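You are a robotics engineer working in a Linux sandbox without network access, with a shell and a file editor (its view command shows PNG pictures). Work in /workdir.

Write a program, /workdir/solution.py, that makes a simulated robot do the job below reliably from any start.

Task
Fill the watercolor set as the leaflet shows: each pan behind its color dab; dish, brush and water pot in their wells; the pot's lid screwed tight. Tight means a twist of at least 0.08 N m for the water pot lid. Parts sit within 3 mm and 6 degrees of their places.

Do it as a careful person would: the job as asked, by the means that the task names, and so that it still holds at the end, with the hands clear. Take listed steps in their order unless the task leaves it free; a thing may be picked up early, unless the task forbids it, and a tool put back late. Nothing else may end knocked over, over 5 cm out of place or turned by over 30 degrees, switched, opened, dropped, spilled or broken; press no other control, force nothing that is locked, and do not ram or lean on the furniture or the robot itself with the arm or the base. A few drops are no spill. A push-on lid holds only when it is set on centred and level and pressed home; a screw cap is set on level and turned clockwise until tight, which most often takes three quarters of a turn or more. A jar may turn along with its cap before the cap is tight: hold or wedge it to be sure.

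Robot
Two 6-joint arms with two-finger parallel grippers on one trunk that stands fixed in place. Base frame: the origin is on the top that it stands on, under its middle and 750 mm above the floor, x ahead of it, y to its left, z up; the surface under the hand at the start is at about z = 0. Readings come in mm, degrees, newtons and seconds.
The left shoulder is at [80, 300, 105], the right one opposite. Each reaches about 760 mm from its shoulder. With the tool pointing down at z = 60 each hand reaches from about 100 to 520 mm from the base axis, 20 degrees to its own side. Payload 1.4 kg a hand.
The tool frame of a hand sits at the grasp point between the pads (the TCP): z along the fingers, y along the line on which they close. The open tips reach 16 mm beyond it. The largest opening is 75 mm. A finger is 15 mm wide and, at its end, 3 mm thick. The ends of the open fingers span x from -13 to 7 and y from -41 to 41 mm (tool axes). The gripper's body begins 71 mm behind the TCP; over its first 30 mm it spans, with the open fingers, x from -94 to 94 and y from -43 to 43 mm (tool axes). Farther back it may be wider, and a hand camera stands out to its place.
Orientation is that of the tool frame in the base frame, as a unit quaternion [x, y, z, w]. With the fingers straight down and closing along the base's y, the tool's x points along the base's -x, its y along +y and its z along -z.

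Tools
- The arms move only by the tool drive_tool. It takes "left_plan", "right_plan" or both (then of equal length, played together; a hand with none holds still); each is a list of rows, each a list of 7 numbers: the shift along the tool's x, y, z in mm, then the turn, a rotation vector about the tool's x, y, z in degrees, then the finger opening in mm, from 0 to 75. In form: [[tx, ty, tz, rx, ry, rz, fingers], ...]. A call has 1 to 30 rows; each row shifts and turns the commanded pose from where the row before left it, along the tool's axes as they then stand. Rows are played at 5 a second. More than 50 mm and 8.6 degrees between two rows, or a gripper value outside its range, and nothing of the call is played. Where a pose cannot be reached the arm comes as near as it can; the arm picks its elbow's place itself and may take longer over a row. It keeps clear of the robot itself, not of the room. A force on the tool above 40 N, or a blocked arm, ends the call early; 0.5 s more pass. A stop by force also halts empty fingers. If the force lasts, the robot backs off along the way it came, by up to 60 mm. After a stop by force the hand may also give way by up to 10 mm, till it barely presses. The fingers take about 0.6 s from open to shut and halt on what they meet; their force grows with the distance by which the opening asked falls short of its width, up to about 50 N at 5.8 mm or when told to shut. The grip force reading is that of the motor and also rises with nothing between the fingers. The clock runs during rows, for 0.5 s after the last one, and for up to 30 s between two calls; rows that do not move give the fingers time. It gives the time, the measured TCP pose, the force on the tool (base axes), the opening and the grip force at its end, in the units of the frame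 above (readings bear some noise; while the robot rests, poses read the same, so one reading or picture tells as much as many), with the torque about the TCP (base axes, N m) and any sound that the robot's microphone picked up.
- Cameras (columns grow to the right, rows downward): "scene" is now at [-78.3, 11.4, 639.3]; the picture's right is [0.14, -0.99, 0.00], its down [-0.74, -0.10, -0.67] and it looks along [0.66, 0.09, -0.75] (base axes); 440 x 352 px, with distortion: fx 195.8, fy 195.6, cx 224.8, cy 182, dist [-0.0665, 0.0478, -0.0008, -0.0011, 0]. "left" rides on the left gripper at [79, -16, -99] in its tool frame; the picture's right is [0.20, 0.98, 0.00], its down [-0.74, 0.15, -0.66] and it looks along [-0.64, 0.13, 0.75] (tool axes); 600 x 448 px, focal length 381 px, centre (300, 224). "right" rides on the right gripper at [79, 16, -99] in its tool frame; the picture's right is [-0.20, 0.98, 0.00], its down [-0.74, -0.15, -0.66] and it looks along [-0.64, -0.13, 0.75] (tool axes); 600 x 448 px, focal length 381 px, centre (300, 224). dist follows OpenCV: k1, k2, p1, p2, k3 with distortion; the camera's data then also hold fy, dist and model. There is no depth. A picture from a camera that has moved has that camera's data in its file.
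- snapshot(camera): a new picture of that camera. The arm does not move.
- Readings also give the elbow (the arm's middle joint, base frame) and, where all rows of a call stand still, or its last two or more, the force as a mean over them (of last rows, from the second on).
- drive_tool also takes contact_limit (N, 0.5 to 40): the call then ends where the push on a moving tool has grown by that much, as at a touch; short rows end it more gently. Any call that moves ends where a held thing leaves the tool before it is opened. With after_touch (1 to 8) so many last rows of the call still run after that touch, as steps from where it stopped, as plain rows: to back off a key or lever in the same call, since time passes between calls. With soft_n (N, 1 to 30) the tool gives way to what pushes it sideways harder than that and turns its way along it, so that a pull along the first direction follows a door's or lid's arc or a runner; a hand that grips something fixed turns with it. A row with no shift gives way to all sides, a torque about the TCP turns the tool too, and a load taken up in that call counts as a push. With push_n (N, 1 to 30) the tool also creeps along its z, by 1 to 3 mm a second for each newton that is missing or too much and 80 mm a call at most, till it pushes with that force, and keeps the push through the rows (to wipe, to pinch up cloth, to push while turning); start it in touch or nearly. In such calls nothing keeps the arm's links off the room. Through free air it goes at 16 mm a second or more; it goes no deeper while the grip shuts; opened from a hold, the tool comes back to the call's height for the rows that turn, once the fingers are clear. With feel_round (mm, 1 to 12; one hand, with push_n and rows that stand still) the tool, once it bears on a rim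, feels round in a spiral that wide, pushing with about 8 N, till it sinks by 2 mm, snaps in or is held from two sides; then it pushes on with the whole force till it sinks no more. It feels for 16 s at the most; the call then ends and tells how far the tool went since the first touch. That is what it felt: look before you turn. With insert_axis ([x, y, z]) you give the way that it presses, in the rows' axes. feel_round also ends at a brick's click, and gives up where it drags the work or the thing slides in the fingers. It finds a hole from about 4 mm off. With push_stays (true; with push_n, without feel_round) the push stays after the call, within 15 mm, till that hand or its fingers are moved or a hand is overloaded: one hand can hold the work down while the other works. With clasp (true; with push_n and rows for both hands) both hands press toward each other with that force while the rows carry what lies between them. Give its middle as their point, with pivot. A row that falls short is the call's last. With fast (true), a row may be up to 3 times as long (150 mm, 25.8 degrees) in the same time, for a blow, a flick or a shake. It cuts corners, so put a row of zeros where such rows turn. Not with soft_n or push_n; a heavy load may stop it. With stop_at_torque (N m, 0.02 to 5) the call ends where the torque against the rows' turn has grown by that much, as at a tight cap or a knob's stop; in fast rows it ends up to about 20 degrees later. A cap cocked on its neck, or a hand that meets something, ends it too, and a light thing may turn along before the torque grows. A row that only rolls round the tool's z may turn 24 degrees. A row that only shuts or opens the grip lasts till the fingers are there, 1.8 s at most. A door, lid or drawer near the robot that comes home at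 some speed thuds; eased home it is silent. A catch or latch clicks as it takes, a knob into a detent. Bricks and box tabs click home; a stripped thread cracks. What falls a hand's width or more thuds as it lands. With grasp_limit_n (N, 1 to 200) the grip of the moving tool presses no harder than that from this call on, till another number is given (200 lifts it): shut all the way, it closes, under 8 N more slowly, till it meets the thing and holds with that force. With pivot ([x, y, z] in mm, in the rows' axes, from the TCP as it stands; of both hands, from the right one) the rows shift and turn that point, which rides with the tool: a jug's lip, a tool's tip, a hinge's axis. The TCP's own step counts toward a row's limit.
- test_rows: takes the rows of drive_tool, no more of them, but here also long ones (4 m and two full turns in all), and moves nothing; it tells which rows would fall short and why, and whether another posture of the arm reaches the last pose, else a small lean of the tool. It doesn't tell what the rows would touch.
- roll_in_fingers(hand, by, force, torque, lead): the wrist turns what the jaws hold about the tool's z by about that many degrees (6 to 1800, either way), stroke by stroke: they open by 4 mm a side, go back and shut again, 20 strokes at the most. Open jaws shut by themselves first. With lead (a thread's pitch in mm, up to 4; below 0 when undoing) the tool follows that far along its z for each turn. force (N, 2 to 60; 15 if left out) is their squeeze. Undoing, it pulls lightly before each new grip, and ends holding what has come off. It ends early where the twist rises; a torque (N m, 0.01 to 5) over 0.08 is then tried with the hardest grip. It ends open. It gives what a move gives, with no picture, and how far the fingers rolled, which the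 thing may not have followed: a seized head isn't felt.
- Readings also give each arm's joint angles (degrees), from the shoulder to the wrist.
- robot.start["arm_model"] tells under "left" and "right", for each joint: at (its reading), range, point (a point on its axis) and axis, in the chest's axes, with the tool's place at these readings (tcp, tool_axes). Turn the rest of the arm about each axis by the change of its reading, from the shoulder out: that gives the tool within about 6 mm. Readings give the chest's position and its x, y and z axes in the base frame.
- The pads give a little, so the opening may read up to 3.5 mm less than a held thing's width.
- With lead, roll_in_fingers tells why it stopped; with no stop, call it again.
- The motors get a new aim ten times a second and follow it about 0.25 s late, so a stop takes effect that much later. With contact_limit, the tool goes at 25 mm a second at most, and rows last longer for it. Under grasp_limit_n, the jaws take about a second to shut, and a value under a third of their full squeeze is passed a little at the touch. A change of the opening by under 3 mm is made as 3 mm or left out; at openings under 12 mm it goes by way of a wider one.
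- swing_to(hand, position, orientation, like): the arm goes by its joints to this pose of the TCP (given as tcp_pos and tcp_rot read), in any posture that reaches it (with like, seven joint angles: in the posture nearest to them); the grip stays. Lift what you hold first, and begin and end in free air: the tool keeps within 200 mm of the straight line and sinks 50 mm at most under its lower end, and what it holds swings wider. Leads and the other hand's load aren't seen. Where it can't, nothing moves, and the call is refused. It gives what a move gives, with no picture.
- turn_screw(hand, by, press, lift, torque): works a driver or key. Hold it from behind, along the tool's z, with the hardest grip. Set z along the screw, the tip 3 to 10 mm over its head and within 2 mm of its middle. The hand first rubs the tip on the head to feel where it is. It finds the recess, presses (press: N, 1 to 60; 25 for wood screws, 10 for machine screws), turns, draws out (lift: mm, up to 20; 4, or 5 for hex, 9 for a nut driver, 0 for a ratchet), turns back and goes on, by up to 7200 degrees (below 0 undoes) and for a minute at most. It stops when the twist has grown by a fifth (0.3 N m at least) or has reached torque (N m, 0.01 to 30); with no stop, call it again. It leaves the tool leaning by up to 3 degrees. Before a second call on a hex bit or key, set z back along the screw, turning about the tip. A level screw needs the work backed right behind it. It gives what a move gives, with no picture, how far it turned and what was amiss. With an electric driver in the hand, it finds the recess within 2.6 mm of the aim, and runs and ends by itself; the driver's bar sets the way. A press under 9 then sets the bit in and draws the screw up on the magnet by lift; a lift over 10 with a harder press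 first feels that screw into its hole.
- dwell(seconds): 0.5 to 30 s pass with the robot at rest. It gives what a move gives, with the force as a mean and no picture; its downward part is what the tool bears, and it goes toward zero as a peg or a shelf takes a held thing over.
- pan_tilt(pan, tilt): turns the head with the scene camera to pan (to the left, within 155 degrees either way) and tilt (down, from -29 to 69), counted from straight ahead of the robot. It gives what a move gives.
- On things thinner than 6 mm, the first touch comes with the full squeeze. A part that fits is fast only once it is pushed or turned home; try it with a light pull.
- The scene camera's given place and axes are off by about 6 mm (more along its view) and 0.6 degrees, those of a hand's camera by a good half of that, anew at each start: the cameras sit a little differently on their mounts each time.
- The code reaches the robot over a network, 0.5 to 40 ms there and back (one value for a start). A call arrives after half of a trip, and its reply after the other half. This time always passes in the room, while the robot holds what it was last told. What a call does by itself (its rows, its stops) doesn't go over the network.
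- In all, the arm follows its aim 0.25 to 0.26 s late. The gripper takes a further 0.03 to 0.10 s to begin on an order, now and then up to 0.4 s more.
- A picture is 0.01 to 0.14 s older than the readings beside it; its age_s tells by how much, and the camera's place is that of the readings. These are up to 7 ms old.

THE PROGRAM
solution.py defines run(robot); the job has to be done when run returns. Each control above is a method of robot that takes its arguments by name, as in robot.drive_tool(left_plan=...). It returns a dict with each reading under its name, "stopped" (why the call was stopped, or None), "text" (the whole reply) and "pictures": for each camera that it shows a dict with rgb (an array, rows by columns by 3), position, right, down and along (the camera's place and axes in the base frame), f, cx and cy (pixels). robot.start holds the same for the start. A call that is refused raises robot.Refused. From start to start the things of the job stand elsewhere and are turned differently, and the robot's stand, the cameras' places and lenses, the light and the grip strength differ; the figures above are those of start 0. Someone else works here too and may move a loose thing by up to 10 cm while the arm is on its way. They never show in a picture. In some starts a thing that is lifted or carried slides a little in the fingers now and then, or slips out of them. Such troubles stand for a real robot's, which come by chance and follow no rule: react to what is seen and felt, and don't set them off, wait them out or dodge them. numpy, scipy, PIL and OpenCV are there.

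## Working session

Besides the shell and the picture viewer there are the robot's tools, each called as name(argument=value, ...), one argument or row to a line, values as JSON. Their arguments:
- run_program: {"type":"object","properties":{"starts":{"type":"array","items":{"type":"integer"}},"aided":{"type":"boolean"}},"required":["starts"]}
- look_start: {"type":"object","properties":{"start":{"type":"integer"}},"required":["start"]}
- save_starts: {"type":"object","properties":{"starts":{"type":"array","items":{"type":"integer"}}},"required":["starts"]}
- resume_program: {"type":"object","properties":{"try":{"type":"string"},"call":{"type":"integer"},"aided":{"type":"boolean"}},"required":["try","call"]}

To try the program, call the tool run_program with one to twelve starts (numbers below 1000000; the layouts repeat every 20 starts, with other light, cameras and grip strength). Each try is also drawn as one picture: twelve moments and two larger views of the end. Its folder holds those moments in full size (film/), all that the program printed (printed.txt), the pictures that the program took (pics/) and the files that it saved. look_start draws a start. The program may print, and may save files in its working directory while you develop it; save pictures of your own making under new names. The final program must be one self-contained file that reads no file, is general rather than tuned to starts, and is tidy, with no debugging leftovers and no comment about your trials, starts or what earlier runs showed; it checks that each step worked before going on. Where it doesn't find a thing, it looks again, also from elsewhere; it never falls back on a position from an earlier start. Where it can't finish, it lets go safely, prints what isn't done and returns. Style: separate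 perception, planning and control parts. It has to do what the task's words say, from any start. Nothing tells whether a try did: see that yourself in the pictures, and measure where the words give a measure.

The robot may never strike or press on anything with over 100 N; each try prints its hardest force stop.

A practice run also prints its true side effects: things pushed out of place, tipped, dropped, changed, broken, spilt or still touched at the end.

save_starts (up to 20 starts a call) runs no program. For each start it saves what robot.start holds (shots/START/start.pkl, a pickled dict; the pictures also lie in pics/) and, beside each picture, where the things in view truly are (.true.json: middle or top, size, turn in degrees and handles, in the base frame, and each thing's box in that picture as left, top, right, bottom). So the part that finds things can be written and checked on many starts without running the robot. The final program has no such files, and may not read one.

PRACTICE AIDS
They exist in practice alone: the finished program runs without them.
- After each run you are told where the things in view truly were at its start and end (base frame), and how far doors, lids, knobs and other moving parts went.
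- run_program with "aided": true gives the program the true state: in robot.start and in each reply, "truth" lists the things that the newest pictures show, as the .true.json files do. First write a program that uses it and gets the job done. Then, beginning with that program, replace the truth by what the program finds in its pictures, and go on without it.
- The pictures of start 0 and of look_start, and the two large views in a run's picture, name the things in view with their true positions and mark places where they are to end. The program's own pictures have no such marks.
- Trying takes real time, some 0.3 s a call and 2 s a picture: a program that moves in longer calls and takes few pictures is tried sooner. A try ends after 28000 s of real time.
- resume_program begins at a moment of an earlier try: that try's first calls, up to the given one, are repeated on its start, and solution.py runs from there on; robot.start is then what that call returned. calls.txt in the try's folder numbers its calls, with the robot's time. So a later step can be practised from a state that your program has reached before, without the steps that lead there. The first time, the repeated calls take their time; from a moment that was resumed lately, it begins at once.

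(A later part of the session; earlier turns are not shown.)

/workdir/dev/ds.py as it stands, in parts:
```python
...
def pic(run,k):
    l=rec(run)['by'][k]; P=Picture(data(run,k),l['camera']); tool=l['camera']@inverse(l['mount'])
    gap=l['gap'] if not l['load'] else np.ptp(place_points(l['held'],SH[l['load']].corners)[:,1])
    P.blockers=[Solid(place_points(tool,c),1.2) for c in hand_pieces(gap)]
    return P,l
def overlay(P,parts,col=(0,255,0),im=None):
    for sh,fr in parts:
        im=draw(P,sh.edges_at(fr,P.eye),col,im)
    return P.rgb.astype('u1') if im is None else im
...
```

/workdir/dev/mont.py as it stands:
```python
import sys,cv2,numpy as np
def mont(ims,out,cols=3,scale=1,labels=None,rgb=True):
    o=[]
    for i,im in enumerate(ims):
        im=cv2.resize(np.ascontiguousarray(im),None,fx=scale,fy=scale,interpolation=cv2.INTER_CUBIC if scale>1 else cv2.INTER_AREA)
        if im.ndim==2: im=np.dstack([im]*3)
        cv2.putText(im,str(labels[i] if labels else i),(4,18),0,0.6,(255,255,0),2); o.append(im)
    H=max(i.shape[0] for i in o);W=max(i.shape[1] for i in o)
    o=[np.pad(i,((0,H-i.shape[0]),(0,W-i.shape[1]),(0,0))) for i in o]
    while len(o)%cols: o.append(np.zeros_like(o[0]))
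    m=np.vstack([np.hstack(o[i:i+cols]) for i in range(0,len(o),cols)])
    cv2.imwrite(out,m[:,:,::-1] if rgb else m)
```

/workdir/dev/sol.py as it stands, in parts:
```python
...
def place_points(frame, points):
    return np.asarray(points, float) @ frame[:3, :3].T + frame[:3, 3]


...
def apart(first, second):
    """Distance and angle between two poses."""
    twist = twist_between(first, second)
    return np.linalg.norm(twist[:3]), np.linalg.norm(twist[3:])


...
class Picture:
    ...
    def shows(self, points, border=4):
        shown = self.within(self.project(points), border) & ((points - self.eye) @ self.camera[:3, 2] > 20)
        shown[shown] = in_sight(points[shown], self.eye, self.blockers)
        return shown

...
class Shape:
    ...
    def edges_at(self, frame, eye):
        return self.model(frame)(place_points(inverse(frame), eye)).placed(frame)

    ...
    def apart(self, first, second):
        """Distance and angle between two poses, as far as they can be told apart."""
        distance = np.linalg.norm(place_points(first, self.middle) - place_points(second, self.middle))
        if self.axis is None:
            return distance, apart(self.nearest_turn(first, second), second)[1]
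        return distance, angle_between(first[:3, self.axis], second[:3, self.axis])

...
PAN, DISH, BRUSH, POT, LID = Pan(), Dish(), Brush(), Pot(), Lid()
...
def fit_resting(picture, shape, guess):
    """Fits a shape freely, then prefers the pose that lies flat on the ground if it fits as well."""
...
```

```bash
cd /workdir; grep -n "TESTDROP" runs/039_start159/log.txt; awk '/TESTDROP/{f=1} f' runs/039_start159/log.txt | grep -v "settle\|follow" | cut -c1-190 | head -110
```

```text
133:[ 80   166s] TESTDROP at [ 33.7 -89.9  39. ]
[ 80   166s] TESTDROP at [ 33.7 -89.9  39. ]
[ 81   168s] RECOVER test drop
[ 85   177s] look right pic33 at [  33.7 -401.9  100.9] sup 0.99 n 32 corr [-0.4 -1.4 -0.4 -0.2  0.1  0. ] cpu 0.2 parts 16
[ 85   177s]      upd lid [  32.2 -404.    17.9] y0 t0 ERR[ 0.2  0.  -0.1] dy0.0 tt0 r194
[ 88   183s] look left pic34 at [104.4 322.1  99.3] sup 1.00 n 36 corr [-0.9  0.7 -0.2 -0.   0.   0.1] cpu 0.7 parts 15
[ 88   183s]      upd pan [ 84.1 318.   19. ] y26 t0 ERR[ 0.1 -0.  -0. ] dy-0.2 tt0 r182
[ 88   183s]      GONE lid [142.  392.7  25. ] y0 t38
[ 90   189s] look left pic35 at [34.7 -1.  99.1] sup 0.95 n 257 corr [ 0.1 -0.6  0.  -0.1 -0.  -0.1] cpu 6.0 parts 16
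[ 90   189s]      new pan [ 36.8 -97.8  27.8] y-46 t147 ERR[ 0.8 -1.8 -3.2] dy-1.9 tt27 rinf
[ 92   196s] look left pic36 at [33.7 -0.2 98.7] sup 0.96 n 257 corr [-0.3 -0.1  0.   0.  -0.  -0.1] cpu 0.7 parts 16
[ 92   196s]      upd pan [ 37.1 -98.2  26.9] y-46 t146 ERR[ 1.1 -2.2 -4.1] dy-1.8 tt27 r217
[ 92   196s] PLAN pan 1 of the back row: left w22.0 pan [ 37.1 -98.2  26.9] y-46 t146 ERR[ 1.1 -2.2 -4.1] dy-1.8 tt27 tilt 16->40 rest [ -60.1 -235.1   28. ] cpu 1.0
[ 94   200s] look left pic37 at [ 26.7 -86.9  78.5] sup 0.97 n 119 corr [ 0.4 -0.3  0.1 -0.1  0.   0.1] cpu 0.2 parts 16
[ 94   200s] RECOVER the pan is not as it was seen before
[ 96   202s] look left pic38 at [33.2 -0.2 99. ] sup 0.96 n 257 corr [-0.2 -0.1 -0.  -0.  -0.1 -0.1] cpu 0.7 parts 16
[ 96   202s]      upd pan [ 37.1 -98.3  27. ] y-46 t146 ERR[ 1.1 -2.3 -4. ] dy-2.2 tt27 r218
[ 96   202s] PLAN pan 1 of the back row: left w22.0 pan [ 37.1 -98.3  27. ] y-46 t146 ERR[ 1.1 -2.3 -4. ] dy-2.2 tt27 tilt 16->40 rest [ -60.1 -235.1   28. ] cpu 0.9
[ 98   206s] look left pic39 at [ 27.  -86.8  78.2] sup 0.96 n 119 corr [ 0.6 -0.2  0.   0.  -0.   0.3] cpu 0.2 parts 16
[ 98   206s]      upd pan [ 34.8 -95.5  30.8] y-43 t145 ERR[-1.2  0.5 -0.2] dy1.2 tt27 r169
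[104   214s]    grip gap 21.5
[107   219s] look left pic40 at [ -55.8 -232.8   53.6] sup 1.00 n 21 corr [0. 0. 0. 0. 0. 0.] cpu 1.9 parts 15
[107   219s]      upd water pot [  38.3 -255.3   32.4] y13 t0 ERR[ 2.3  0.7 -0.6] dy0.1 tt0 r164
[107   219s]      held pan [ -61.5 -237.8   41.1] y-173 t91 ERR[ 2.5  2.2 -3.9] dy-38.5 tt101 d [-1.8  0.6 -1.3  0.4 -0.7  0.7] sup 0.83 n 30
[111   225s]    STOP drive_tool stopped in row 2 (left hand): the force on the tool changed by as much as was asked; the commanded pose now lies on the row's line, as far along as th
[111   225s]    release [ 2.9 -2.6  5.5 -1.4 -0.9  0.2]
[115   228s] look left pic41 at [ -44.2 -226.9   77.1] sup 0.94 n 23 corr [0. 0. 0. 0. 0. 0.] cpu 3.2 parts 16
[115   228s]      upd water pot [  39.2 -254.7   32.4] y13 t0 ERR[ 3.2  1.3 -0.6] dy0.2 tt0 r182
[115   228s]      new pan [ -64.5 -249.3   23.2] y9 t89 ERR[ 2.5  0.7 -4.8] dy-42.3 tt90 rinf
[115   228s]      GONE pan [ -65. -240.   28.] y-18 t90 ERR[ 2. 10.  0.] dy20.6 tt90
[117   236s] look left pic42 at [ -69.5 -160.4   98.9] sup 0.94 n 192 corr [ 0.3 -0.3 -0.1 -0.1 -0.   0.1] cpu 0.9 parts 16
[117   236s]      upd pan [ -66.1 -250.5   28. ] y34 t90 ERR[ 0.9 -0.5 -0. ] dy-17.0 tt90 r211
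[117   236s] PLAN pan 1 of the back row: left w22.0 pan [ -66.1 -250.5   28. ] y34 t90 ERR[ 0.9 -0.5 -0. ] dy-17.0 tt90 tilt 40->40 rest [ -65. -240.   12.] cpu 1.0
[119   242s] look left pic43 at [ -45.5 -221.3   67.5] sup 0.95 n 18 corr [0. 0. 0. 0. 0. 0.] cpu 2.1 parts 16
[119   242s]      upd water pot [  39.5 -254.7   32.3] y13 t0 ERR[ 3.5  1.3 -0.7] dy0.3 tt0 r173
[119   242s] RECOVER the pan is not as it was seen before
[121   248s] look left pic44 at [ -70.9 -160.7   97.7] sup 0.95 n 191 corr [ 0.2 -0.1 -0.4  0.2  0.1  0.2] cpu 1.0 parts 16
[121   248s]      upd pan [ -80.3 -179.6   18.9] y148 t0 ERR[ 0.7 -0.6 -0.1] dy0.0 tt0 r185
[123   251s] look left pic45 at [ -70.  -239.2   99.4] sup 0.97 n 103 corr [ 0.  -0.1 -0.1 -0.1 -0.1  0. ] cpu 0.3 parts 16
[123   251s]      upd pan [ -66.3 -250.6   27.9] y48 t90 ERR[ 0.7 -0.6 -0.1] dy-3.5 tt90 r185
[123   251s] PLAN pan 1 of the back row: left w22.0 pan [ -66.3 -250.6   27.9] y48 t90 ERR[ 0.7 -0.6 -0.1] dy-3.5 tt90 tilt 40->40 rest [ -65. -240.   12.] cpu 1.0
[125   256s] look left pic46 at [ -45.9 -222.2   67.7] sup 0.81 n 18 corr [0. 0. 0. 0. 0. 0.] cpu 2.1 parts 16
[125   256s]      upd water pot [  39.4 -254.6   32.3] y13 t0 ERR[ 3.4  1.4 -0.7] dy0.2 tt0 r174
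[125   256s] RECOVER the pan is not as it was seen before
[127   263s] look left pic47 at [ -70.9 -159.8   98. ] sup 0.95 n 193 corr [ 0.1 -0.  -0.4  0.1  0.1  0.2] cpu 0.6 parts 16
[127   263s]      upd pan [ -80.2 -179.6   18.9] y148 t0 ERR[ 0.8 -0.6 -0.1] dy-0.0 tt0 r186
[127   263s]      upd pan [ -66.  -250.4   27.9] y-108 t90 ERR[ 1.  -0.4 -0.1] dy21.1 tt90 r203
[127   263s] PLAN pan 1 of the back row: left w22.0 pan [ -66.  -250.4   27.9] y-108 t90 ERR[ 1.  -0.4 -0.1] dy21.1 tt90 tilt 40->40 rest [ -65. -240.   12.] cpu 1.0
[129   269s] look left pic48 at [ -44.3 -222.7   68. ] sup 0.76 n 22 corr [0. 0. 0. 0. 0. 0.] cpu 2.1 parts 16
[129   269s]      upd water pot [  39.4 -254.6   32.2] y13 t0 ERR[ 3.4  1.4 -0.8] dy0.2 tt0 r173
[129   269s] RECOVER the pan is not as it was seen before
[131   275s] look left pic49 at [ -70.4 -160.4   98.9] sup 0.95 n 191 corr [ 0.1 -0.2 -0.3  0.   0.   0.2] cpu 0.5 parts 16
[131   275s]      upd pan [ -80.3 -179.6   18.9] y148 t0 ERR[ 0.7 -0.6 -0.1] dy0.0 tt0 r186
[131   275s]      upd pan [ -65.9 -250.5   27.9] y-102 t90 ERR[ 1.1 -0.5 -0.1] dy27.4 tt90 r203
[131   275s] PLAN pan 1 of the back row: left w22.0 pan [ -65.9 -250.5   27.9] y-102 t90 ERR[ 1.1 -0.5 -0.1] dy27.4 tt90 tilt 40->40 rest [ -65. -240.   12.] cpu 0.8
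[133   280s] look left pic50 at [ -44.4 -222.4   68.1] sup 0.86 n 21 corr [0. 0. 0. 0. 0. 0.] cpu 2.5 parts 16
[133   280s]      upd water pot [  39.5 -254.5   32.2] y13 t0 ERR[ 3.5  1.5 -0.8] dy0.2 tt0 r173
[133   280s] RECOVER the pan is not as it was seen before
[135   287s] look left pic51 at [ -70.7 -160.4   99. ] sup 0.95 n 190 corr [ 0.4 -0.1  0.1  0.1 -0.   0.1] cpu 0.7 parts 16
[135   287s]      upd pan [ -80.2 -179.6   18.9] y148 t0 ERR[ 0.8 -0.6 -0.1] dy0.0 tt0 r186
[137   289s] look left pic52 at [ -71.  -239.8   99.2] sup 0.97 n 105 corr [-0.4 -0.  -0.  -0.  -0.1 -0. ] cpu 0.2 parts 16
[137   289s]      upd pan [ -66.3 -250.6   27.9] y61 t90 ERR[ 0.7 -0.6 -0.1] dy10.2 tt90 r185
[137   289s] PLAN pan 1 of the back row: left w22.0 pan [ -66.3 -250.6   27.9] y61 t90 ERR[ 0.7 -0.6 -0.1] dy10.2 tt90 tilt 40->40 rest [ -65. -240.   12.] cpu 1.0
[139   295s] look left pic53 at [ -45.4 -222.    68.4] sup 0.81 n 18 corr [0. 0. 0. 0. 0. 0.] cpu 1.6 parts 16
[139   295s]      upd water pot [  39.  -255.    32.2] y13 t0 ERR[ 3.   1.  -0.8] dy0.1 tt0 r174
[139   295s] RECOVER the pan is not as it was seen before
[141   300s] look left pic54 at [ -70.5 -159.7   98.1] sup 0.95 n 190 corr [ 0.3  0.  -0.2  0.1  0.   0.1] cpu 0.4 parts 17
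[141   300s]      upd pan [ -80.2 -179.7   18.9] y148 t0 ERR[ 0.8 -0.7 -0.1] dy-0.0 tt0 r185
[141   300s]      upd pan [ -65.7 -250.6   27.9] y-94 t90 ERR[ 1.3 -0.6 -0.1] dy35.0 tt90 r203
[141   300s]      new pan [ 27.9 -13.4  34.5] y83 t8 rinf
[143   304s] look left pic55 at [ 33.8 -39.8  99.6] sup 0.96 n 302 corr [-0.4 -0.2 -0.3  0.  -0.   0.1] cpu 1.9 parts 16
[143   304s]      GONE pan [ 27.9 -13.4  34.5] y83 t8
[145   309s] look left pic56 at [ 69.  160.5  99.6] sup 0.99 n 51 corr [-0.3 -0.8  0.1  0.1  0.  -0.1] cpu 0.2 parts 16
[145   309s]      upd pan [ 14.9 190.2  18.9] y160 t0 ERR[-0.1  0.2 -0.1] dy0.2 tt0 r204
[145   309s] PLAN pan 1 of the back row: left w22.0 pan [ -65.7 -250.6   27.9] y-94 t90 tilt 40->40 rest [ -65. -240.   12.] cpu 1.0
[147   316s] look left pic57 at [ -44.3 -221.1   67.5] sup 1.00 n 18 corr [0. 0. 0. 0. 0. 0.] cpu 1.8 parts 16
[147   316s]      upd water pot [  37.4 -256.2   32.2] y13 t0 ERR[ 1.4 -0.2 -0.8] dy-0.1 tt0 r173
[147   316s]      upd pan [ -66.  -250.4   23.6] y14 t89 ERR[ 1.  -0.4 -4.4] dy-37.0 tt90 r168
[150   320s]    STOP drive_tool stopped in row 1 (left hand): the force on the tool changed by as much as was asked; the commanded pose now lies on the row's line, as far along as th
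[152   322s] RECOVER the fingers missed the pan
[154   326s] look left pic58 at [ -70.  -161.8   98.9] sup 0.95 n 179 corr [ 0.1 -0.2 -0.2  0.   0.1  0.1] cpu 0.4 parts 17
[154   326s]      upd pan [ -80.2 -179.7   18.9] y148 t0 ERR[ 0.8 -0.7 -0.1] dy-0.0 tt0 r187
[154   326s]      upd pan [ -65.3 -250.5   28. ] y57 t90 ERR[ 1.7 -0.5  0. ] dy5.6 tt90 r207
[154   326s]      new pan [ 28.2 -18.2  37. ] y0 t0 rinf
[156   330s] look left pic59 at [ 35.9 -43.   97.6] sup 0.95 n 297 corr [-0.8 -0.9 -0.1  0.1 -0.  -0.1] cpu 1.7 parts 16
[156   330s]      GONE pan [ 28.2 -18.2  37. ] y0 t0
[160   338s] look left pic60 at [107.5 277.5  95.9] sup 0.99 n 37 corr [ 0.7 -0.8 -0.7 -0.1  0.  -0.2] cpu 0.7 parts 16
[160   338s]      upd pan [ 84.1 318.3  18.9] y26 t0 ERR[ 0.1  0.3 -0.1] dy-0.1 tt0 r195
[160   338s]      upd pan [ 95.1 255.3  18.9] y-19 t0 ERR[ 0.1  0.3 -0.1] dy0.5 tt0 r178
[160   338s] PLAN pan 1 of the back row: left w22.0 pan [ -65.3 -250.5   28. ] y57 t90 tilt 40->40 rest [ 35. 300.  12.] cpu 1.0
[162   346s] look left pic61 at [ -44.4 -221.    69.4] sup 0.99 n 24 corr [0. 0. 0. 0. 0. 0.] cpu 0.7 parts 16
[162   346s]      upd pan [ -80.4 -179.    19.1] y149 t1 ERR[0.6 0.  0.1] dy0.8 tt0 r136
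[162   346s] RECOVER the pan is not as it was seen before
[164   350s] look left pic62 at [-141.2 -201.1  100.7] sup 1.00 n 32 corr [-1.   0.  -0.  -0.   0.1 -0.2] cpu 2.7 parts 16
[164   350s]      upd pan [ -66.7 -249.5   27.9] y-146 t90 ERR[ 0.3  0.5 -0.1] dy-16.7 tt90 r211
[164   350s] PLAN pan 1 of the back row: left w22.0 pan [ -66.7 -249.5   27.9] y-146 t90 ERR[ 0.3  0.5 -0.1] dy-16.7 tt90 tilt 40->40 rest [ 35. 300.  12.] cpu 1.0
[166   356s] look left pic63 at [ -43.2 -222.2   68.5] sup 0.99 n 23 corr [0. 0. 0. 0. 0. 0.] cpu 0.6 parts 16
[166   356s] RECOVER the pan is not as it was seen before
[168   359s] look left pic64 at [-140.4 -199.2   99.6] sup 1.00 n 29 corr [-0.3  0.1 -0.2  0.   0.  -0.1] cpu 2.7 parts 16
[170   364s] look left pic65 at [ -70.1 -199.9  126.6] sup 1.00 n 36 corr [ 0.3 -0.1 -0.  -0.  -0.1 -0. ] cpu 1.1 parts 16
[170   364s]      upd pan [ -66.9 -251.9   25.4] y-124 t92 ERR[ 0.1 -1.9 -2.6] dy4.9 tt90 r227
[170   364s] PLAN pan 1 of the back row: left w22.0 pan [ -66.9 -251.9   25.4] y-124 t92 ERR[ 0.1 -1.9 -2.6] dy4.9 tt90 tilt 32->40 rest [ 35. 300.  12.] cpu 1.0
[172   368s] look left pic66 at [ -48.7 -229.4   70.4] sup 0.97 n 23 corr [0. 0. 0. 0. 0. 0.] cpu 2.4 parts 15
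[172   368s]      GONE dish [-101.6 -303.7   19.5] y0 t0 ERR[ 0.4 -0.7 -0.5] dy0.0 tt0
[172   368s] RECOVER the pan is not as it was seen before
[172   368s] END real 374 cpu 107
```

```bash
cd /workdir; awk '/FILL pan 6/{f=1} f' runs/039_start153/log.txt | awk '/TESTDROP/{f=1} f' | grep -v "follow" | cut -c1-190 | head -90
```

```text
[260   523s] TESTDROP at [  40.7 -105.4   40.4]
[261   525s] RECOVER test drop
[263   529s]    settle 0 calls err [ 1.6 -0.6 -0.2 -0.1  0.3  0.4] F [ 0.7  1.1 -0.5]
[264   529s] look right pic72 at [   1.6 -120.3  125. ] sup 0.92 n 405 corr [ 0.1  0.3  0.2 -0.1  0.   0. ] cpu 17.2 parts 16
[264   529s]      new pan [ 40.9 -90.4  23.3] y-1 t180 ERR[ 0.6  0.6 -1.7] dy-0.1 tt180 rinf
[265   548s]    settle 0 calls err [-0.4 -0.7 -0.   0.   0.   0.1] F [ 0.2 -0.1  0.1]
[266   548s] look right pic73 at [ -0.4 -81.1 100.1] sup 0.96 n 276 corr [ 0.  -0.3  0.2  0.   0.1 -0.1] cpu 6.4 parts 16
[266   548s]      upd pan [ 40.9 -90.8  23.2] y-1 t179 ERR[ 0.6  0.2 -1.8] dy-0.3 tt180 r196
[266   548s] PLAN none pan 6 of the back row
[267   558s]    settle 0 calls err [-1.1 -0.1 -0.1  0.2  0.   0.1] F [ 1.9 -0.1 -0.2]
[268   558s] look right pic74 at [ 103.7 -159.4   99.6] sup 0.95 n 121 corr [-0.3  0.7 -0.4 -0.1  0.1  0.1] cpu 1.0 parts 16
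[268   558s]      upd pan [  95.2 -190.    18.9] y160 t0 ERR[-0.1 -0.  -0.1] dy0.0 tt0 r183
[268   558s]      upd pan [ 40.1 -90.6  23.7] y-1 t179 ERR[-0.2  0.4 -1.3] dy0.1 tt180 r215
[268   558s] PLAN pan 6 of the back row: right w32.0 pan [ 40.1 -90.6  23.7] y-1 t179 ERR[-0.2  0.4 -1.3] dy0.1 tt180 tilt 19->50 rest [-69.9 185.1  23. ] cpu 1.9
[269   567s]    settle 0 calls err [ 1.1 -1.9 -0.3 -0.   0.  -0.1] F [-0.1 -0.7  0.4]
[270   567s] look right pic75 at [  41.1 -109.1   75.3] sup 0.96 n 128 corr [ 0.2  0.3 -0.  -0.1  0.2  0. ] cpu 1.1 parts 16
[270   567s]      upd pan [ 41.  -91.3  26.9] y0 t171 ERR[ 0.7 -0.3  1.9] dy1.1 tt180 r173
[270   567s] RECOVER the pan is not as it was seen before
[270   567s] PLAN pan 6 of the back row: right w22.0 pan [ 41.  -91.3  26.9] y0 t171 ERR[ 0.7 -0.3  1.9] dy1.1 tt180 tilt 15->50 rest [-69.9 185.1  28. ] cpu 1.9
[271   575s]    settle 0 calls err [ 0.   0.1 -0.2  0.1 -0.1 -0.3] F [ 0.7  0.5 -0.3]
[272   575s] look right pic76 at [ 53.2 -85.6  79.8] sup 0.96 n 112 corr [ 0.8 -0.4 -0.1  0.   0.  -0.2] cpu 0.2 parts 16
[272   575s]      upd pan [ 40.1 -90.5  28. ] y-1 t176 ERR[-0.2  0.5  3. ] dy0.1 tt180 r173
[273   576s]    settle 1 calls err [-1.7 -0.6 -0.7 -0.1  0.  -0.3] F [-1.  -0.1  0.3]
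[274   578s]    STOP drive_tool stopped in row 2 (right hand): the force on the tool changed by as much as was asked; the commanded pose now lies on the row's line, as far along as t
[274   578s]    settle 1 calls err [-0.2  0.8  4.9  0.4 -0.1 -0.2] F [-0.5 -0.5  0.1]
[275   581s]    grip gap 0.4
[277   583s] RECOVER the fingers missed the pan
[278   586s]    settle 0 calls err [ 0.2  0.3 -1.4 -0.5  0.   0.4] F [ 0.6 -0.1 -0.3]
[279   586s] look right pic77 at [   0.9 -159.9   98.4] sup 0.98 n 93 corr [ 0.6 -0.2 -0.2 -0.   0.  -0. ] cpu 0.6 parts 16
[280   589s]    settle 0 calls err [-2.1  1.6  0.4 -0.1 -0.1  0.3] F [-0.2  0.5  0. ]
[281   589s] look right pic78 at [ 67.7 -38.  100.6] sup 0.97 n 116 corr [-0.1  0.4  0.1 -0.   0.1  0. ] cpu 3.4 parts 16
[281   589s]      new pan [  37.2 -102.5   24.7] y175 t180 ERR[-0.1  0.5 -0.3] dy0.3 tt180 rinf
[281   589s]      GONE pan [ 40.1 -90.5  28. ] y-1 t176 ERR[ 2.8 12.5  3. ] dy4.1 tt180
[282   594s]    settle 0 calls err [-0.7  0.9 -0.2 -0.2  0.1  0.1] F [-1.  -0.6  0.5]
[283   594s] look right pic79 at [ 69.2 -38.6  99.8] sup 0.98 n 116 corr [-0.2  0.5  0.  -0.   0.   0.1] cpu 0.2 parts 16
[283   594s]      upd pan [  37.5 -103.    24.1] y176 t179 ERR[ 0.2  0.  -0.9] dy0.5 tt180 r203
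[283   594s] PLAN pan 6 of the back row: right w32.0 pan [  37.5 -103.    24.1] y176 t179 ERR[ 0.2  0.  -0.9] dy0.5 tt180 tilt 20->50 rest [-69.9 185.1  23. ] cpu 1.8
[284   602s]    settle 0 calls err [ 0.7 -0.5 -0.7  0.2 -0.2 -0.3] F [-0.5 -0.7 -0.1]
[285   602s] look right pic80 at [ 39.9 -86.2  74.9] sup 0.92 n 165 corr [ 0.9 -0.1 -0.3 -0.  -0.  -0.1] cpu 6.9 parts 16
[285   602s]      upd pan [  37.1 -102.9   25. ] y175 t177 ERR[-0.2  0.1  0. ] dy-0.0 tt180 r172
[286   610s]    settle 1 calls err [ 0.2  0.6  0.3 -0.1  0.1  0.1] F [0.  0.6 0.8]
[287   612s]    STOP drive_tool stopped in row 2 (right hand): the force on the tool changed by as much as was asked; the commanded pose now lies on the row's line, as far along as t
[287   612s]    settle 1 calls err [-0.1  3.3  6.5 -0.1  0.2  0.1] F [-0.7 -0.5  0.4]
[289   613s] RECOVER the fingers missed the pan
[290   616s]    settle 0 calls err [ 2.   0.5 -0.5 -0.1 -0.2 -0. ] F [-1.   0.  -0.9]
[291   616s] look right pic81 at [ 107.5 -159.7   99.3] sup 0.98 n 106 corr [ 0.5 -0.2 -0.1  0.  -0.   0.1] cpu 1.3 parts 16
[291   616s]      upd pan [  37.1 -102.    23.6] y175 t179 ERR[-0.2  1.  -1.4] dy0.3 tt180 r211
[291   616s] PLAN none pan 6 of the back row
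[292   622s]    settle 0 calls err [-0.5  1.3 -1.  -0.2  0.2  0.1] F [0.5 0.1 0.2]
[293   622s] look right pic82 at [  35.1 -198.2   99.1] sup 0.98 n 81 corr [0.5 0.5 0.1 0.  0.  0.1] cpu 0.2 parts 16
[293   622s]      upd pan [  37.7 -102.2   23.5] y175 t179 ERR[ 0.4  0.8 -1.5] dy-0.1 tt180 r213
[293   622s] PLAN none pan 6 of the back row
[294   627s]    settle 0 calls err [ 0.6 -0.  -1.4 -0.  -0.1  0.1] F [ 0.9 -0.6  0.1]
[295   627s] look right pic83 at [ -34.2 -159.8   98.6] sup 0.98 n 124 corr [ 0.2  0.3  0.   0.  -0.1  0.1] cpu 0.5 parts 16
[295   627s]      upd pan [  37.8 -102.5   23.8] y175 t179 ERR[ 0.5  0.5 -1.2] dy-0.2 tt180 r218
[295   627s] PLAN none pan 6 of the back row
[296   632s]    settle 0 calls err [-1.7  0.4 -0.4  0.2  0.  -0.1] F [ 1.4  0.1 -0.2]
[297   632s] look right pic84 at [ 68.5 -39.6  99.8] sup 0.98 n 116 corr [ 0.2 -0.   0.1 -0.1  0.2 -0. ] cpu 0.2 parts 16
[297   632s]      upd pan [  37.4 -102.8   24.2] y175 t179 ERR[ 0.1  0.2 -0.8] dy0.4 tt180 r204
[297   632s] PLAN pan 6 of the back row: right w32.0 pan [  37.4 -102.8   24.2] y175 t179 ERR[ 0.1  0.2 -0.8] dy0.4 tt180 tilt 20->50 rest [-69.9 185.1  23. ] cpu 2.0
[298   641s]    settle 0 calls err [-0.3  0.6 -1.4  0.3 -0.1 -0.4] F [0.7 0.6 0.7]
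[299   641s] look right pic85 at [ 38.8 -85.2  74.5] sup 0.93 n 164 corr [ 0.6 -0.1 -0.3  0.  -0.  -0.1] cpu 6.6 parts 16
[299   641s]      upd pan [  37.1 -103.    25.1] y175 t177 ERR[-0.2  0.   0.1] dy0.1 tt180 r171
[300   648s]    settle 1 calls err [ 0.6  0.3 -0.6  0.5  0.2  0.1] F [-0.2  0.2 -0.2]
[301   650s]    STOP drive_tool stopped in row 2 (right hand): the force on the tool changed by as much as was asked; the commanded pose now lies on the row's line, as far along as t
[301   650s]    settle 1 calls err [-0.7  2.4  6.5  0.4  0.2 -0. ] F [-2.  -0.8  0.9]
[303   651s] RECOVER the fingers missed the pan
[304   654s]    settle 0 calls err [ 0.8 -0.6 -1.1 -0.   0.  -0. ] F [ 0.4  0.8 -0.2]
[305   654s] look right pic86 at [-69.3 -80.4  99.1] sup 0.98 n 167 corr [-0.1  0.2  0.2 -0.1 -0.  -0. ] cpu 5.8 parts 16
[305   654s]      upd pan [  37.7 -102.6   24.1] y175 t180 ERR[ 0.4  0.4 -0.9] dy-0.2 tt180 r229
[305   654s] PLAN pan 6 of the back row: right w32.0 pan [  37.7 -102.6   24.1] y175 t180 ERR[ 0.4  0.4 -0.9] dy-0.2 tt180 tilt 20->50 rest [-69.9 185.1  23. ] cpu 1.9
[307   671s]    settle 0 calls err [-0.3  0.2 -1.8 -0.   0.3  0.3] F [1.6 0.3 0.3]
[308   671s] look right pic87 at [  35.8 -119.2   74. ] sup 0.97 n 123 corr [-0.1  0.4 -0.3 -0.   0.1  0. ] cpu 1.7 parts 16
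[308   671s]      upd pan [  37.3 -102.3   24.8] y175 t177 ERR[-0.   0.7 -0.2] dy-0.2 tt180 r171
[309   674s]    settle 1 calls err [-0.7  0.5 -0.8 -0.2  0.   0.3] F [-1.1 -0.1  0.2]
[310   675s]    STOP drive_tool stopped in row 2 (right hand): the force on the tool changed by as much as was asked; the commanded pose now lies on the row's line, as far along as t
[310   675s]    settle 1 calls err [ 0.3 -0.9  7.4  0.5 -0.1  0.2] F [-1.  -0.3  0.5]
[312   677s] RECOVER the fingers missed the pan
[313   681s]    settle 0 calls err [ 0.3 -0.3 -0.3  0.   0.1 -0.3] F [-0.3 -0.5 -0.4]
[314   681s] look right pic88 at [ 70.3 -40.2  99.8] sup 0.98 n 114 corr [ 0.   0.1  0.2 -0.   0.  -0.1] cpu 0.2 parts 16
[314   681s]      upd pan [  37.3 -102.7   24.4] y175 t180 ERR[ 0.   0.3 -0.6] dy0.2 tt180 r202
[314   681s] PLAN pan 6 of the back row: right w22.0 pan [  37.3 -102.7   24.4] y175 t180 ERR[ 0.   0.3 -0.6] dy0.2 tt180 tilt 20->50 rest [-69.9 185.1  28. ] cpu 2.0
[315   685s]    settle 0 calls err [ 0.9 -1.1  1.3 -0.3 -0.5  0.1] F [0.2 0.2 0.5]
[316   685s] look right pic89 at [  55.9 -105.8   77.9] sup 0.96 n 107 corr [ 0.4 -0.2  0.3  0.   0.1 -0. ] cpu 0.2 parts 16
[316   685s]      upd pan [  37.1 -102.5   25.7] y175 t179 ERR[-0.2  0.5  0.7] dy0.2 tt180 r174
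[319   688s]    settle 3 calls err [ 0.7 -0.8 -0.2 -0.3 -0.2 -0.1] F [-0.3 -0.1 -0.5]
[320   689s]    STOP drive_tool stopped in row 2 (right hand): the force on the tool changed by as much as was asked; the commanded pose now lies on the row's line, as far along as t
[320   689s]    settle 1 calls err [ 2.6 -0.6  6.  -0.1 -0.3 -0.2] F [3.2 0.3 2.8]
[322   691s] RECOVER the fingers missed the pan
[323   694s]    settle 0 calls err [-1.6 -0.8 -1.5  0.1  0.1  0.3] F [0.  0.2 0.7]
```

```bash
cd /workdir; ls runs/039_start159/pics | sed -n '80,100p'; cat dev/t56.py; cat dev/ds.py; cat dev/dbg.py
```

```text
117_left.png
119_left.json
119_left.png
121_left.json
121_left.png
131_left.json
131_left.png
140_left.json
140_left.png
143_left.json
143_left.png
145_left.json
145_left.png
148_left.json
148_left.png
150_left.json
150_left.png
152_left.json
152_left.png
155_left.json
155_left.png
from ds import *
ims=[];lab=[]
for run in ('038_start159',):
    r=rec(run); k=0
    for l in r['looks']:
        T=[x for x in l['truth'] or [] if x['name']=='large watercolor pan' and np.linalg.norm((np.array(x['centre'])-l['origin'])[:2]-POT_WELL)<20]
        if not T or l['load'] or l['n']<172: continue
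        P,l=pic(run,l['pic']); mid=np.array(T[0]['centre'])-l['origin']
        if P.shows(mid[None]+box_corners((14,14),7,8)).mean()>0.7 and np.linalg.norm(mid-P.eye)<280 and k<6:
            parts=[(PAN,a[1]) for a in l['after'] if a[0]=='pan' and np.linalg.norm(a[1][:3,3]-mid)<25]
            ims.append(crop(P,overlay(P,parts),mid,50,2)); lab.append(f"{l['pic']} t{T[0]['tilt']}"); k+=1
mont(ims,'/workdir/v/well.png',6,1,lab)
import pickle,glob,cv2,os,functools
from sol import *
from dbg import draw
from mont import mont
np.set_printoptions(precision=2,suppress=True,linewidth=200)
SH={s.name:s for s in (PAN,DISH,BRUSH,POT,LID)}
NAMES={'large watercolor pan':PAN,'square water pot':POT,'small mixing dish':DISH,'short wash brush':BRUSH,'water pot lid':LID}
@functools.cache
def rec(run):
    d=glob.glob(f'/workdir/runs/{run}')[0]
    r=pickle.load(open(d+'/rec.pkl','rb')); r['dir']=d; r['by']={l['pic']:l for l in r['looks']}; r['files']=sorted((f for f in glob.glob(d+'/pics/*.png') if '/000_' not in f),key=lambda f:int(os.path.basename(f).split('_')[0])); return r
def data(run,pic):
    r=rec(run); l=r['by'][pic]
    snaps=[i+1 for i,c in enumerate(r['calls']) if c[0]=='snapshot']; n=snaps[pic-1]
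    d=dict(r['calls'][n-1][2]['pictures'][l['hand']]); d['rgb']=cv2.imread(r['files'][pic-1])[:,:,::-1].copy(); return d
def pic(run,k):
    l=rec(run)['by'][k]; P=Picture(data(run,k),l['camera']); tool=l['camera']@inverse(l['mount'])
    gap=l['gap'] if not l['load'] else np.ptp(place_points(l['held'],SH[l['load']].corners)[:,1])
    P.blockers=[Solid(place_points(tool,c),1.2) for c in hand_pieces(gap)]
    return P,l
def overlay(P,parts,col=(0,255,0),im=None):
    for sh,fr in parts:
        im=draw(P,sh.edges_at(fr,P.eye),col,im)
    return P.rgb.astype('u1') if im is None else im
def crop(P,im,pt,r=60,z=3):
    u=P.project(pt).astype(int); im=np.pad(im,((r*3,r*3),(r*3,r*3),(0,0))); u=np.clip(u,-r,[600+r,448+r])+3*r
    return cv2.resize(im[u[1]-r:u[1]+r,u[0]-r:u[0]+r],None,fx=z,fy=z,interpolation=cv2.INTER_CUBIC)
def truths(l):
    out=[]
    for x in l['truth'] or []:
        sh=NAMES.get(x['name'])
        if sh is None: continue
        mid=np.array(x['centre'])-l['origin']
        if sh is BRUSH: mid=mid+[0.3,0,0]
        R=turn((0,0,x['yaw']+(90 if sh is PAN else 0)))
        out.append((sh,sh.at(mid,R),x['tilt'] if sh is not BRUSH else 0))
    return out
def share(P,sh,fr,others=()):
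    pts=sh.edges_at(fr,P.eye).points
    pts=pts[pts[:,2]>ground_height(*place_points(fr,sh.middle)[:2])-1]
    s=P.shows(pts)&in_sight(pts,P.eye,[HOLDER_SOLID]+[Solid(place_points(f,o.corners),0) for o,f,_ in others if f is not fr])
    return s.mean() if len(pts) else 0
from sol import *
from mont import mont
def draw(P,edges,col=(0,255,0),im=None,L=3):
    im=P.rgb.astype('u1').copy() if im is None else im
    e=edges.select(P.shows(edges.points))
    if len(e.points):
      u,n=P.trace(e)
      for a,b in zip(u,n):
        t=b[::-1]*[1,-1]*L/2
        cv2.line(im,tuple(np.round((a-t)*16).astype(int)),tuple(np.round((a+t)*16).astype(int)),col,1,cv2.LINE_AA,4)
    return im
```

```bash
cd /workdir/dev; cat > t60.py <<'E'
from ds import *
run='039_start159'
ims=[];lab=[]
for k in (41,42,43,45,46,57):
    P,l=pic(run,k)
    parts=[(PAN,a[1]) for a in l['before'] if a[0]=='pan' and np.linalg.norm(place_points(a[1],PAN.middle)[:2]-(-66,-250))<15]
    for sh,fr in parts:
        pts=sh.edges_at(fr,P.eye).points; pts=pts[pts[:,2]>11]
        print(k,'share',P.shows(pts).mean(),'dist',np.linalg.norm(place_points(fr,sh.middle)-P.eye), 'gap',l['gap'])
        f=fit_resting(P,sh,fr); print('   fit',f.support,f.weakest,f.count,len(pts),sh.apart(f.pose,fr))
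    ims.append(overlay(P,parts)); lab.append(str(k))
mont(ims,'/workdir/v/end.png',3,1,lab)
E
python3 t60.py
```

```text
41 share 1.0 dist 175.75643455828998 gap 50.5
   fit 0.18905286226269039 0.03503294648549137 63 63 (np.float64(1.1043936136446897), np.float64(4.656975755843649))
42 share 1.0 dist 211.03655852249076 gap 29.5
   fit 0.8403855214262156 0.5328174632879695 63 50 (np.float64(5.24470892336757), np.float64(1.6965101238764262))
43 share 1.0 dist 167.13050697214032 gap 47.5
   fit 0.8222742986993044 0.731832726172574 49 63 (np.float64(4.975617533463619), np.float64(11.315573815483926))
45 share 1.0 dist 184.66376723239412 gap 29.5
   fit 0.8271726399644769 0.5505362849026524 63 63 (np.float64(0.23392180593193784), np.float64(0.12645437143591162))
46 share 1.0 dist 167.3862932502207 gap 46.5
   fit 0.7574712655078254 0.6815282442778119 49 63 (np.float64(3.740275186280736), np.float64(11.014121070952184))
57 share 1.0 dist 167.70804923713325 gap 47.0
   fit 0.927205502282977 0.8745924718381557 63 63 (np.float64(4.317634113728053), np.float64(1.810076806794485))
```

View /workdir/v/end.png

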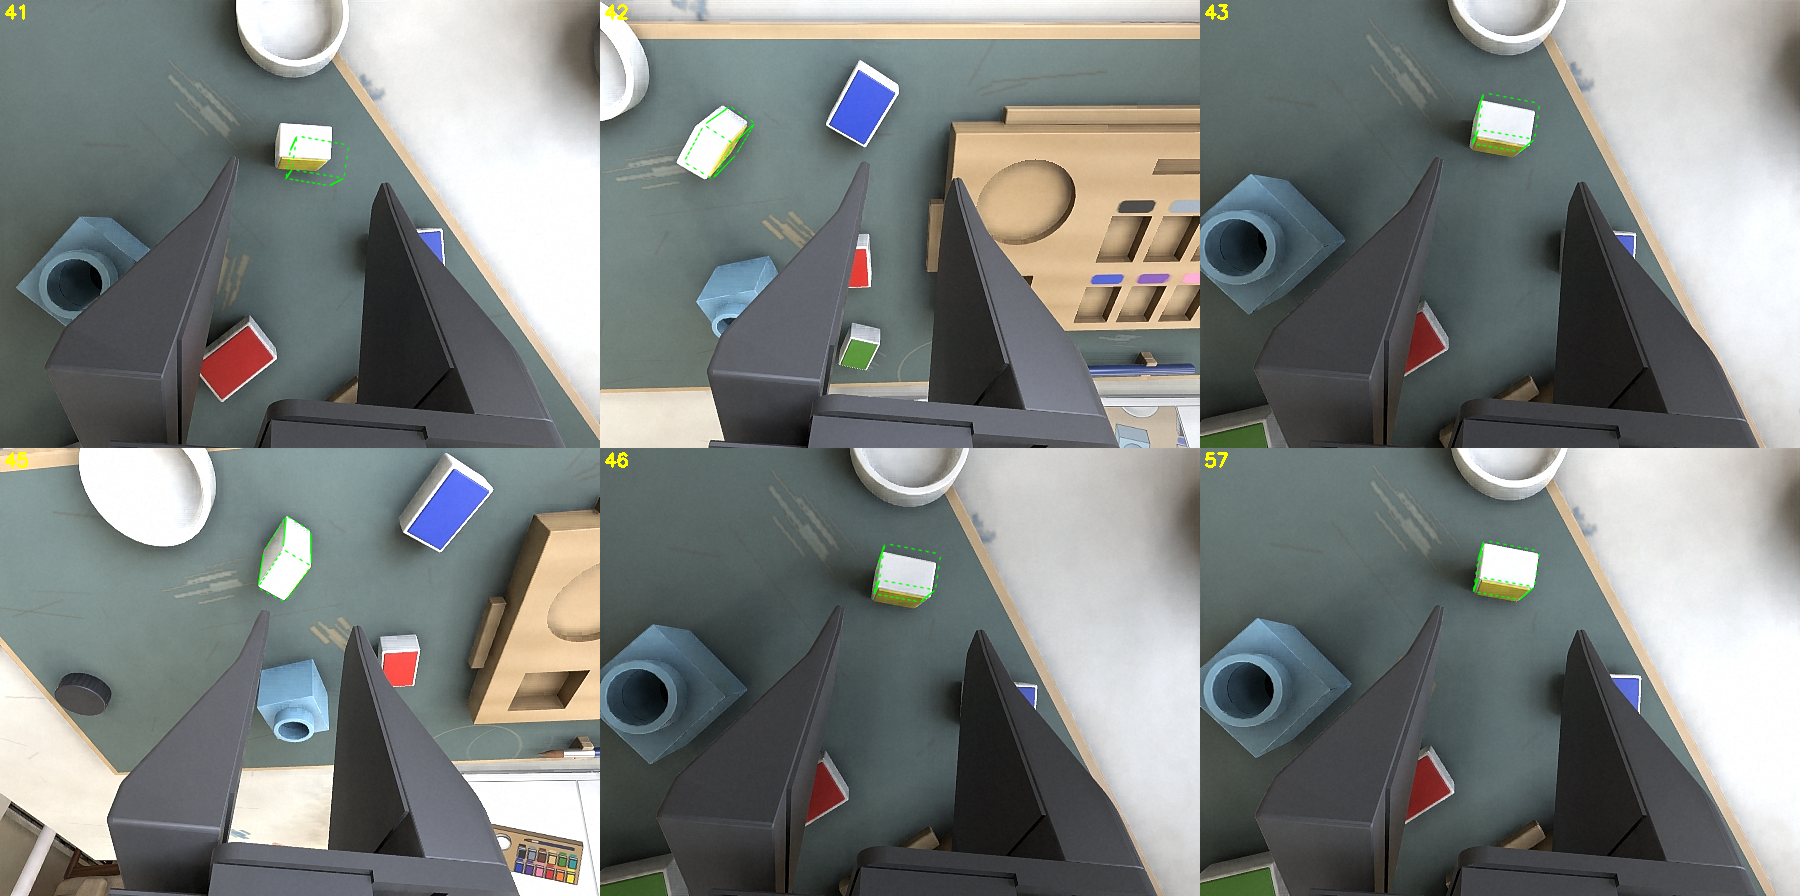

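```bash
cd /workdir; sed -n '120,200p' dev/devtrace.py; ls runs/039_start159/*.pkl runs/039_start153/*.pkl; cat src/p3*.py; sed -n '85,161p' src/p2*.py
```

```text
def load_state(path,robot):
    SH={s.name:s for s in (PAN,DISH,BRUSH,POT,LID)}
    class Un(pickle.Unpickler):
        def persistent_load(s,n): return SH[n]
    job,G.origin=Un(open(path,'rb')).load()
    job.scene.__dict__.setdefault("mislaid",set())
    for a in job.arms: a.robot=robot; a._base,a._errors=a.calibration.simplified(a._midway)
    for a in job.arms: job.lookouts[a]=Lookouts(a,job.planner)
    return job
def run(robot,main=None):
    G.f=open('log.txt','w'); install(); rec=Rec(robot)
    try:
        import cfg
        cfg.main(rec)
    except Exception:
        traceback.print_exc(file=G.f); traceback.print_exc(limit=-3)
    finally:
        log('END real',round(time.time()-G.t0),'cpu',round(time.process_time())); G.f.flush()
        pickle.dump(dict(start=dict(robot.start),calls=rec.calls,looks=G.looks),open('rec.pkl','wb'))
runs/039_start153/rec.pkl
runs/039_start153/state_101.pkl
runs/039_start153/state_196.pkl
runs/039_start153/state_229.pkl
runs/039_start153/state_249.pkl
runs/039_start153/state_37.pkl
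runs/039_start153/state_80.pkl
runs/039_start159/rec.pkl
runs/039_start159/state_37.pkl

# ======================================================================================
# Perception: the holder, the board and the fingers as landmarks
# ======================================================================================

def holder_edges():
    pieces = [rectangle_edges((0, 0), HOLDER_HALF, HOLDER_TOP, -WOODIER, 9),
              rectangle_edges(BRUSH_WELL, BRUSH_WELL_HALF, HOLDER_TOP, WOODIER, 8),
              rectangle_edges(POT_WELL, POT_WELL_HALF, HOLDER_TOP, WOODIER, 5),
              ring_edges(DISH_WELL, DISH_WELL_RADIUS, HOLDER_TOP, WOODIER, 30)]
    for x, y in PAN_WELLS:
        pieces.append(rectangle_edges((x, y), PAN_WELL_HALF, HOLDER_TOP, WOODIER, 8, corner=3))
        pieces.append(rectangle_edges((x + DAB_OFFSET, y), DAB_HALF, HOLDER_TOP, ANY_CHANGE, 9, corner=3.2))
    return Edges.join(pieces)


LANDMARKS = Edges.join([holder_edges(),
                        rectangle_edges(BOARD_MIDDLE, BOARD_HALF - BOARD_RIM, BOARD_TOP + 0.3, WOODIER, 9)])
HOLDER_SOLID = Solid(box_corners(HOLDER_HALF, 0, HOLDER_TOP), -0.5)


def find_holder(data):
    """The set frame in the base frame as the head camera shows it, or None: wood amid the board's green.
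    Colors are measured against the pale table's."""
    cell, xs, ys = 4, np.arange(-60.0, 760, 4), np.arange(-720.0, 720, 4)
    ground = np.stack([*np.meshgrid(xs, ys, indexing="ij"), np.full((len(xs), len(ys)), HOLDER_TOP - 5)], axis=-1)
    local = (ground - data["position"]) @ np.array([data["right"], data["down"], data["along"]]).T
    lens = np.array([[data["f"], 0, data["cx"]], [0, data.get("fy", data["f"]), data["cy"]], [0, 0, 1]])
    pixels = cv2.projectPoints(local.reshape(-1, 3), np.zeros(3), np.zeros(3), lens, data.get("dist"))[0]
    pixels = np.where(local[..., 2:] > 100, pixels.reshape(*ground.shape[:2], 2), -1).astype(np.float32)
    colors = cv2.remap(data["rgb"], pixels, None, cv2.INTER_LINEAR)
    exposed = colors[(colors.min(axis=-1) > 0) & (colors.max(axis=-1) < 250)]
    table = np.median(exposed[np.argsort(exposed.sum(axis=1))[int(0.7 * len(exposed)):]], axis=0)
    red, green, blue = np.log((colors + 8.0) / (table + 8)).transpose(2, 0, 1)
    wood = np.clip((red - blue - 0.1) / 0.15, 0, 1) * np.clip((red - green - 0.03) / 0.08, 0, 1)
    cloth = np.clip((green - red - 0.01) / 0.05, 0, 1) * (np.abs(green + 0.85) < 0.55)

    best = (0.0, None)
    window = np.stack(np.meshgrid(*[np.arange(-50, 51) * cell] * 2, indexing="ij"), axis=-1)
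    for yaw in range(-30, 31, 3):
        beyond = np.abs(window @ turn((0, 0, yaw))[:2, :2]) - HOLDER_HALF
        inside, around = beyond.max(axis=-1) < 0, (beyond.max(axis=-1) > 8) & (beyond.max(axis=-1) < 36)
        score = (cv2.filter2D(wood - cloth, -1, inside / inside.sum(), borderType=cv2.BORDER_CONSTANT)
                 .clip(0) * cv2.filter2D(cloth - wood, -1, around / around.sum(), borderType=cv2.BORDER_CONSTANT))
        i, j = np.unravel_index(score.argmax(), score.shape)
        if score[i, j] > best[0]:
            best = (score[i, j], flat_pose(xs[i], ys[j], 0, yaw))
    return best[1] if best[0] > 0.3 else None


def finger_edges(gap, eye):
    counts, spans = (10, 12, 2, 4, 16), ((0.25, 0.92), (0.08, 0.95), (0.35, 0.65), (0.25, 0.85), (0.04, 0.6))
    outwards = ((0, 1, 0), (0, 1, 0), (0, 0, 1), (0, -1, 0), (0, -1, 0))
    pieces = []
    for side in (1, -1):
        outline = (FINGER_OUTLINE + (0, gap / 2, 0)) * (1, side, 1)
        shown = 5 if gap / 2 - side * eye[1] > 6 else 3
        pieces += [line_edges(outline[i], outline[i + 1], np.multiply(outwards[i], (1, side, 1)), BRIGHTER,
                              counts[i], spans[i]) for i in range(shown)]
    return Edges.join(pieces)


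def find_mount(shots, nominal):
    """The camera's pose in the frame of the fingers, from pairs of picture data and finger opening."""
    views = [(Picture(data, nominal), lambda eye, gap=gap: finger_edges(gap, eye)) for data, gap in shots]
    shifts = np.array(list(itertools.product(np.arange(-9, 9.1, 1.5), repeat=3)))
    scores = 0
    for picture, model in views:
        edges = model(picture.eye)
        pixels = picture.project(edges.points[:, None] + shifts)
        scores = scores + picture.match(pixels, picture.trace(edges)[1], edges.change)
    fit = fit_edges(views, pose(shifts[scores.argmax()]), spread([3] * 3, [0.25] * 3), expected=np.eye(4))
    return inverse(fit.pose) @ nominal


def locate(picture, doubt, solids):
    """Fits the landmarks to a picture whose camera pose is this doubtful; the fit's pose is the set's."""
    landmarks = LANDMARKS.select(in_sight(LANDMARKS.points, picture.eye, solids))
    views = [(picture, lambda eye: landmarks)]
    edges = landmarks.select(picture.shows(landmarks.points))
    if len(edges.points) < 15:
        return Fit(np.eye(4), np.zeros((6, 6)), 0.0, 0.0, 0)
    middle = picture.on_plane(picture.project(edges.points).mean(axis=0), HOLDER_TOP)
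    twists = np.random.default_rng(0).multivariate_normal(np.zeros(6), doubt, 40)
    guesses = [nudged(np.eye(4), twist) for twist in twists]
    shifts = np.array([picture.project(place_points(guess, middle)) - picture.project(middle) for guess in guesses])
    radius = min(3 * shifts.std(axis=0).max(), 110)
    fits = [fit_edges(views, np.eye(4), doubt, (10, 6, 3, 2))]
    if radius > 12 and (fits[0].support < 0.8 or radius > 30):
        few, starts = edges.select(slice(None, None, 1 + len(edges.points) // 150)), []
        for guess, shift in list(zip(guesses, shifts))[:int(radius / 2)]:
            guess = picture.swing(place_points(guess, middle), -shift) @ guess
            shift, score = picture.best_shift(few.placed(guess), radius, 4)
            starts.append((score, picture.swing(middle, shift) @ guess))
        starts.sort(key=lambda start: -start[0])
        fits += [fit_edges(views, start, doubt, (14, 12, 10, 6, 3, 2), np.eye(4)) for _, start in starts[:8]]
    return max(fits, key=lambda fit: fit.support)

                                 [0.01, 0.04, 0.2, 0.3, 0.5, 0.01], [0.7] * 3, [0.15] * 3, [0.5] * 3, [0.1] * 3)

    def _loads(self, tool, points, axes):
        """The torque of gravity about each joint, in N m."""
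        middles = [(points[1] + points[2]) / 2, (points[2] + points[3]) / 2, points[4], points[5],
                   place_points(tool, (-30, 0, -110))]
        loads = np.zeros(6)
        for link, (middle, mass) in enumerate(zip(middles, self.LINK_MASSES), start=2):
            loads[:link] += (axes[:link] * np.cross(middle - points[:link], (0, 0, -0.00981 * mass))).sum(axis=1)
        return loads

    def _foot_frame(self):
        foot = pose(self.chain.foot)
        return nudged(self.base @ foot, self.state[self.BASE]) @ inverse(foot)

    def _model(self, reading):
        joints = self.chain.solve(reading)[0]
        nominal, points, axes = self.chain.forward(joints)
        loads = self._loads(nominal, points, axes)
        bent, points, axes = self.chain.forward(joints + self.state[self.OFFSET] + self.state[self.SAG] * loads)
        base = self._foot_frame()
        tool = base @ bent @ inverse(nominal) @ reading @ nudged(np.eye(4), self.state[self.TOOL])
        return nudged(tool, self.state[self.WANDER]), place_points(base, points), axes @ base[:3, :3].T, loads

    def true_pose(self, reading):
        return self._model(reading)[0]

    def reading_for(self, tool):
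        """What the arm reads when its tool truly has this pose."""
        reading = inverse(self._foot_frame()) @ tool
        for _ in range(4):
            reading = reading @ inverse(self.true_pose(reading)) @ tool
        return reading

    def simplified(self, near):
        """The true pose of the chain's base, and the joints' errors at this tool pose; enough for planning."""
        base = self._foot_frame()
        return base, self.chain.solve(inverse(base) @ near)[0] - self.chain.solve(self.reading_for(near))[0]

    def _rates(self, reading):
        """How a twist of the hand about the set frame's origin follows from a change of the state."""
        tool, points, axes, loads = self._model(reading)

        def rigid(origin, directions):
            return np.block([[directions, np.radians(np.cross(origin, directions.T)).T],
                             [np.zeros((3, 3)), directions]])

        joints = np.vstack([np.radians(np.cross(points, axes)).T, axes.T])
        return np.hstack([rigid(points[0], np.eye(3)), joints, joints * loads,
                          rigid(tool[:3, 3], tool[:3, :3]), rigid(tool[:3, 3], np.eye(3))])

    def doubt(self, reading):
        """Covariance of the hand's pose, as a twist about the set frame's origin."""
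        rates = self._rates(reading)
        return rates @ (self.covariance + self.JITTER) @ rates.T

    def moved(self, distance):
        """Lets the small errors that the model does not explain drift with the way travelled."""
        keep = np.ones(30)
        keep[self.WANDER] = np.exp(-distance / 80)
        self.state *= keep
        self.covariance *= np.outer(keep, keep)
        self.covariance[self.WANDER, self.WANDER] += (1 - keep[-1] ** 2) * self.WANDER_SPREAD

    def learn(self, reading, found, information):
        """Takes in the tool pose that an edge fit found, beginning at the predicted pose and its doubt."""
        def miss():
            return twist_between(np.eye(4), found @ inverse(self.true_pose(reading)))

        before, pull = self.state, np.linalg.solve(self.doubt(reading), miss())
        for _ in range(3):
            rates = self._rates(reading)
            gain = self.covariance @ rates.T @ np.linalg.inv(np.eye(6) + information @ self.doubt(reading))
            self.state = before + gain @ (information @ (miss() + rates @ (self.state - before)) + pull)
        self.covariance -= gain @ information @ rates @ self.covariance
        self.covariance = (self.covariance + self.covariance.T) / 2
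```

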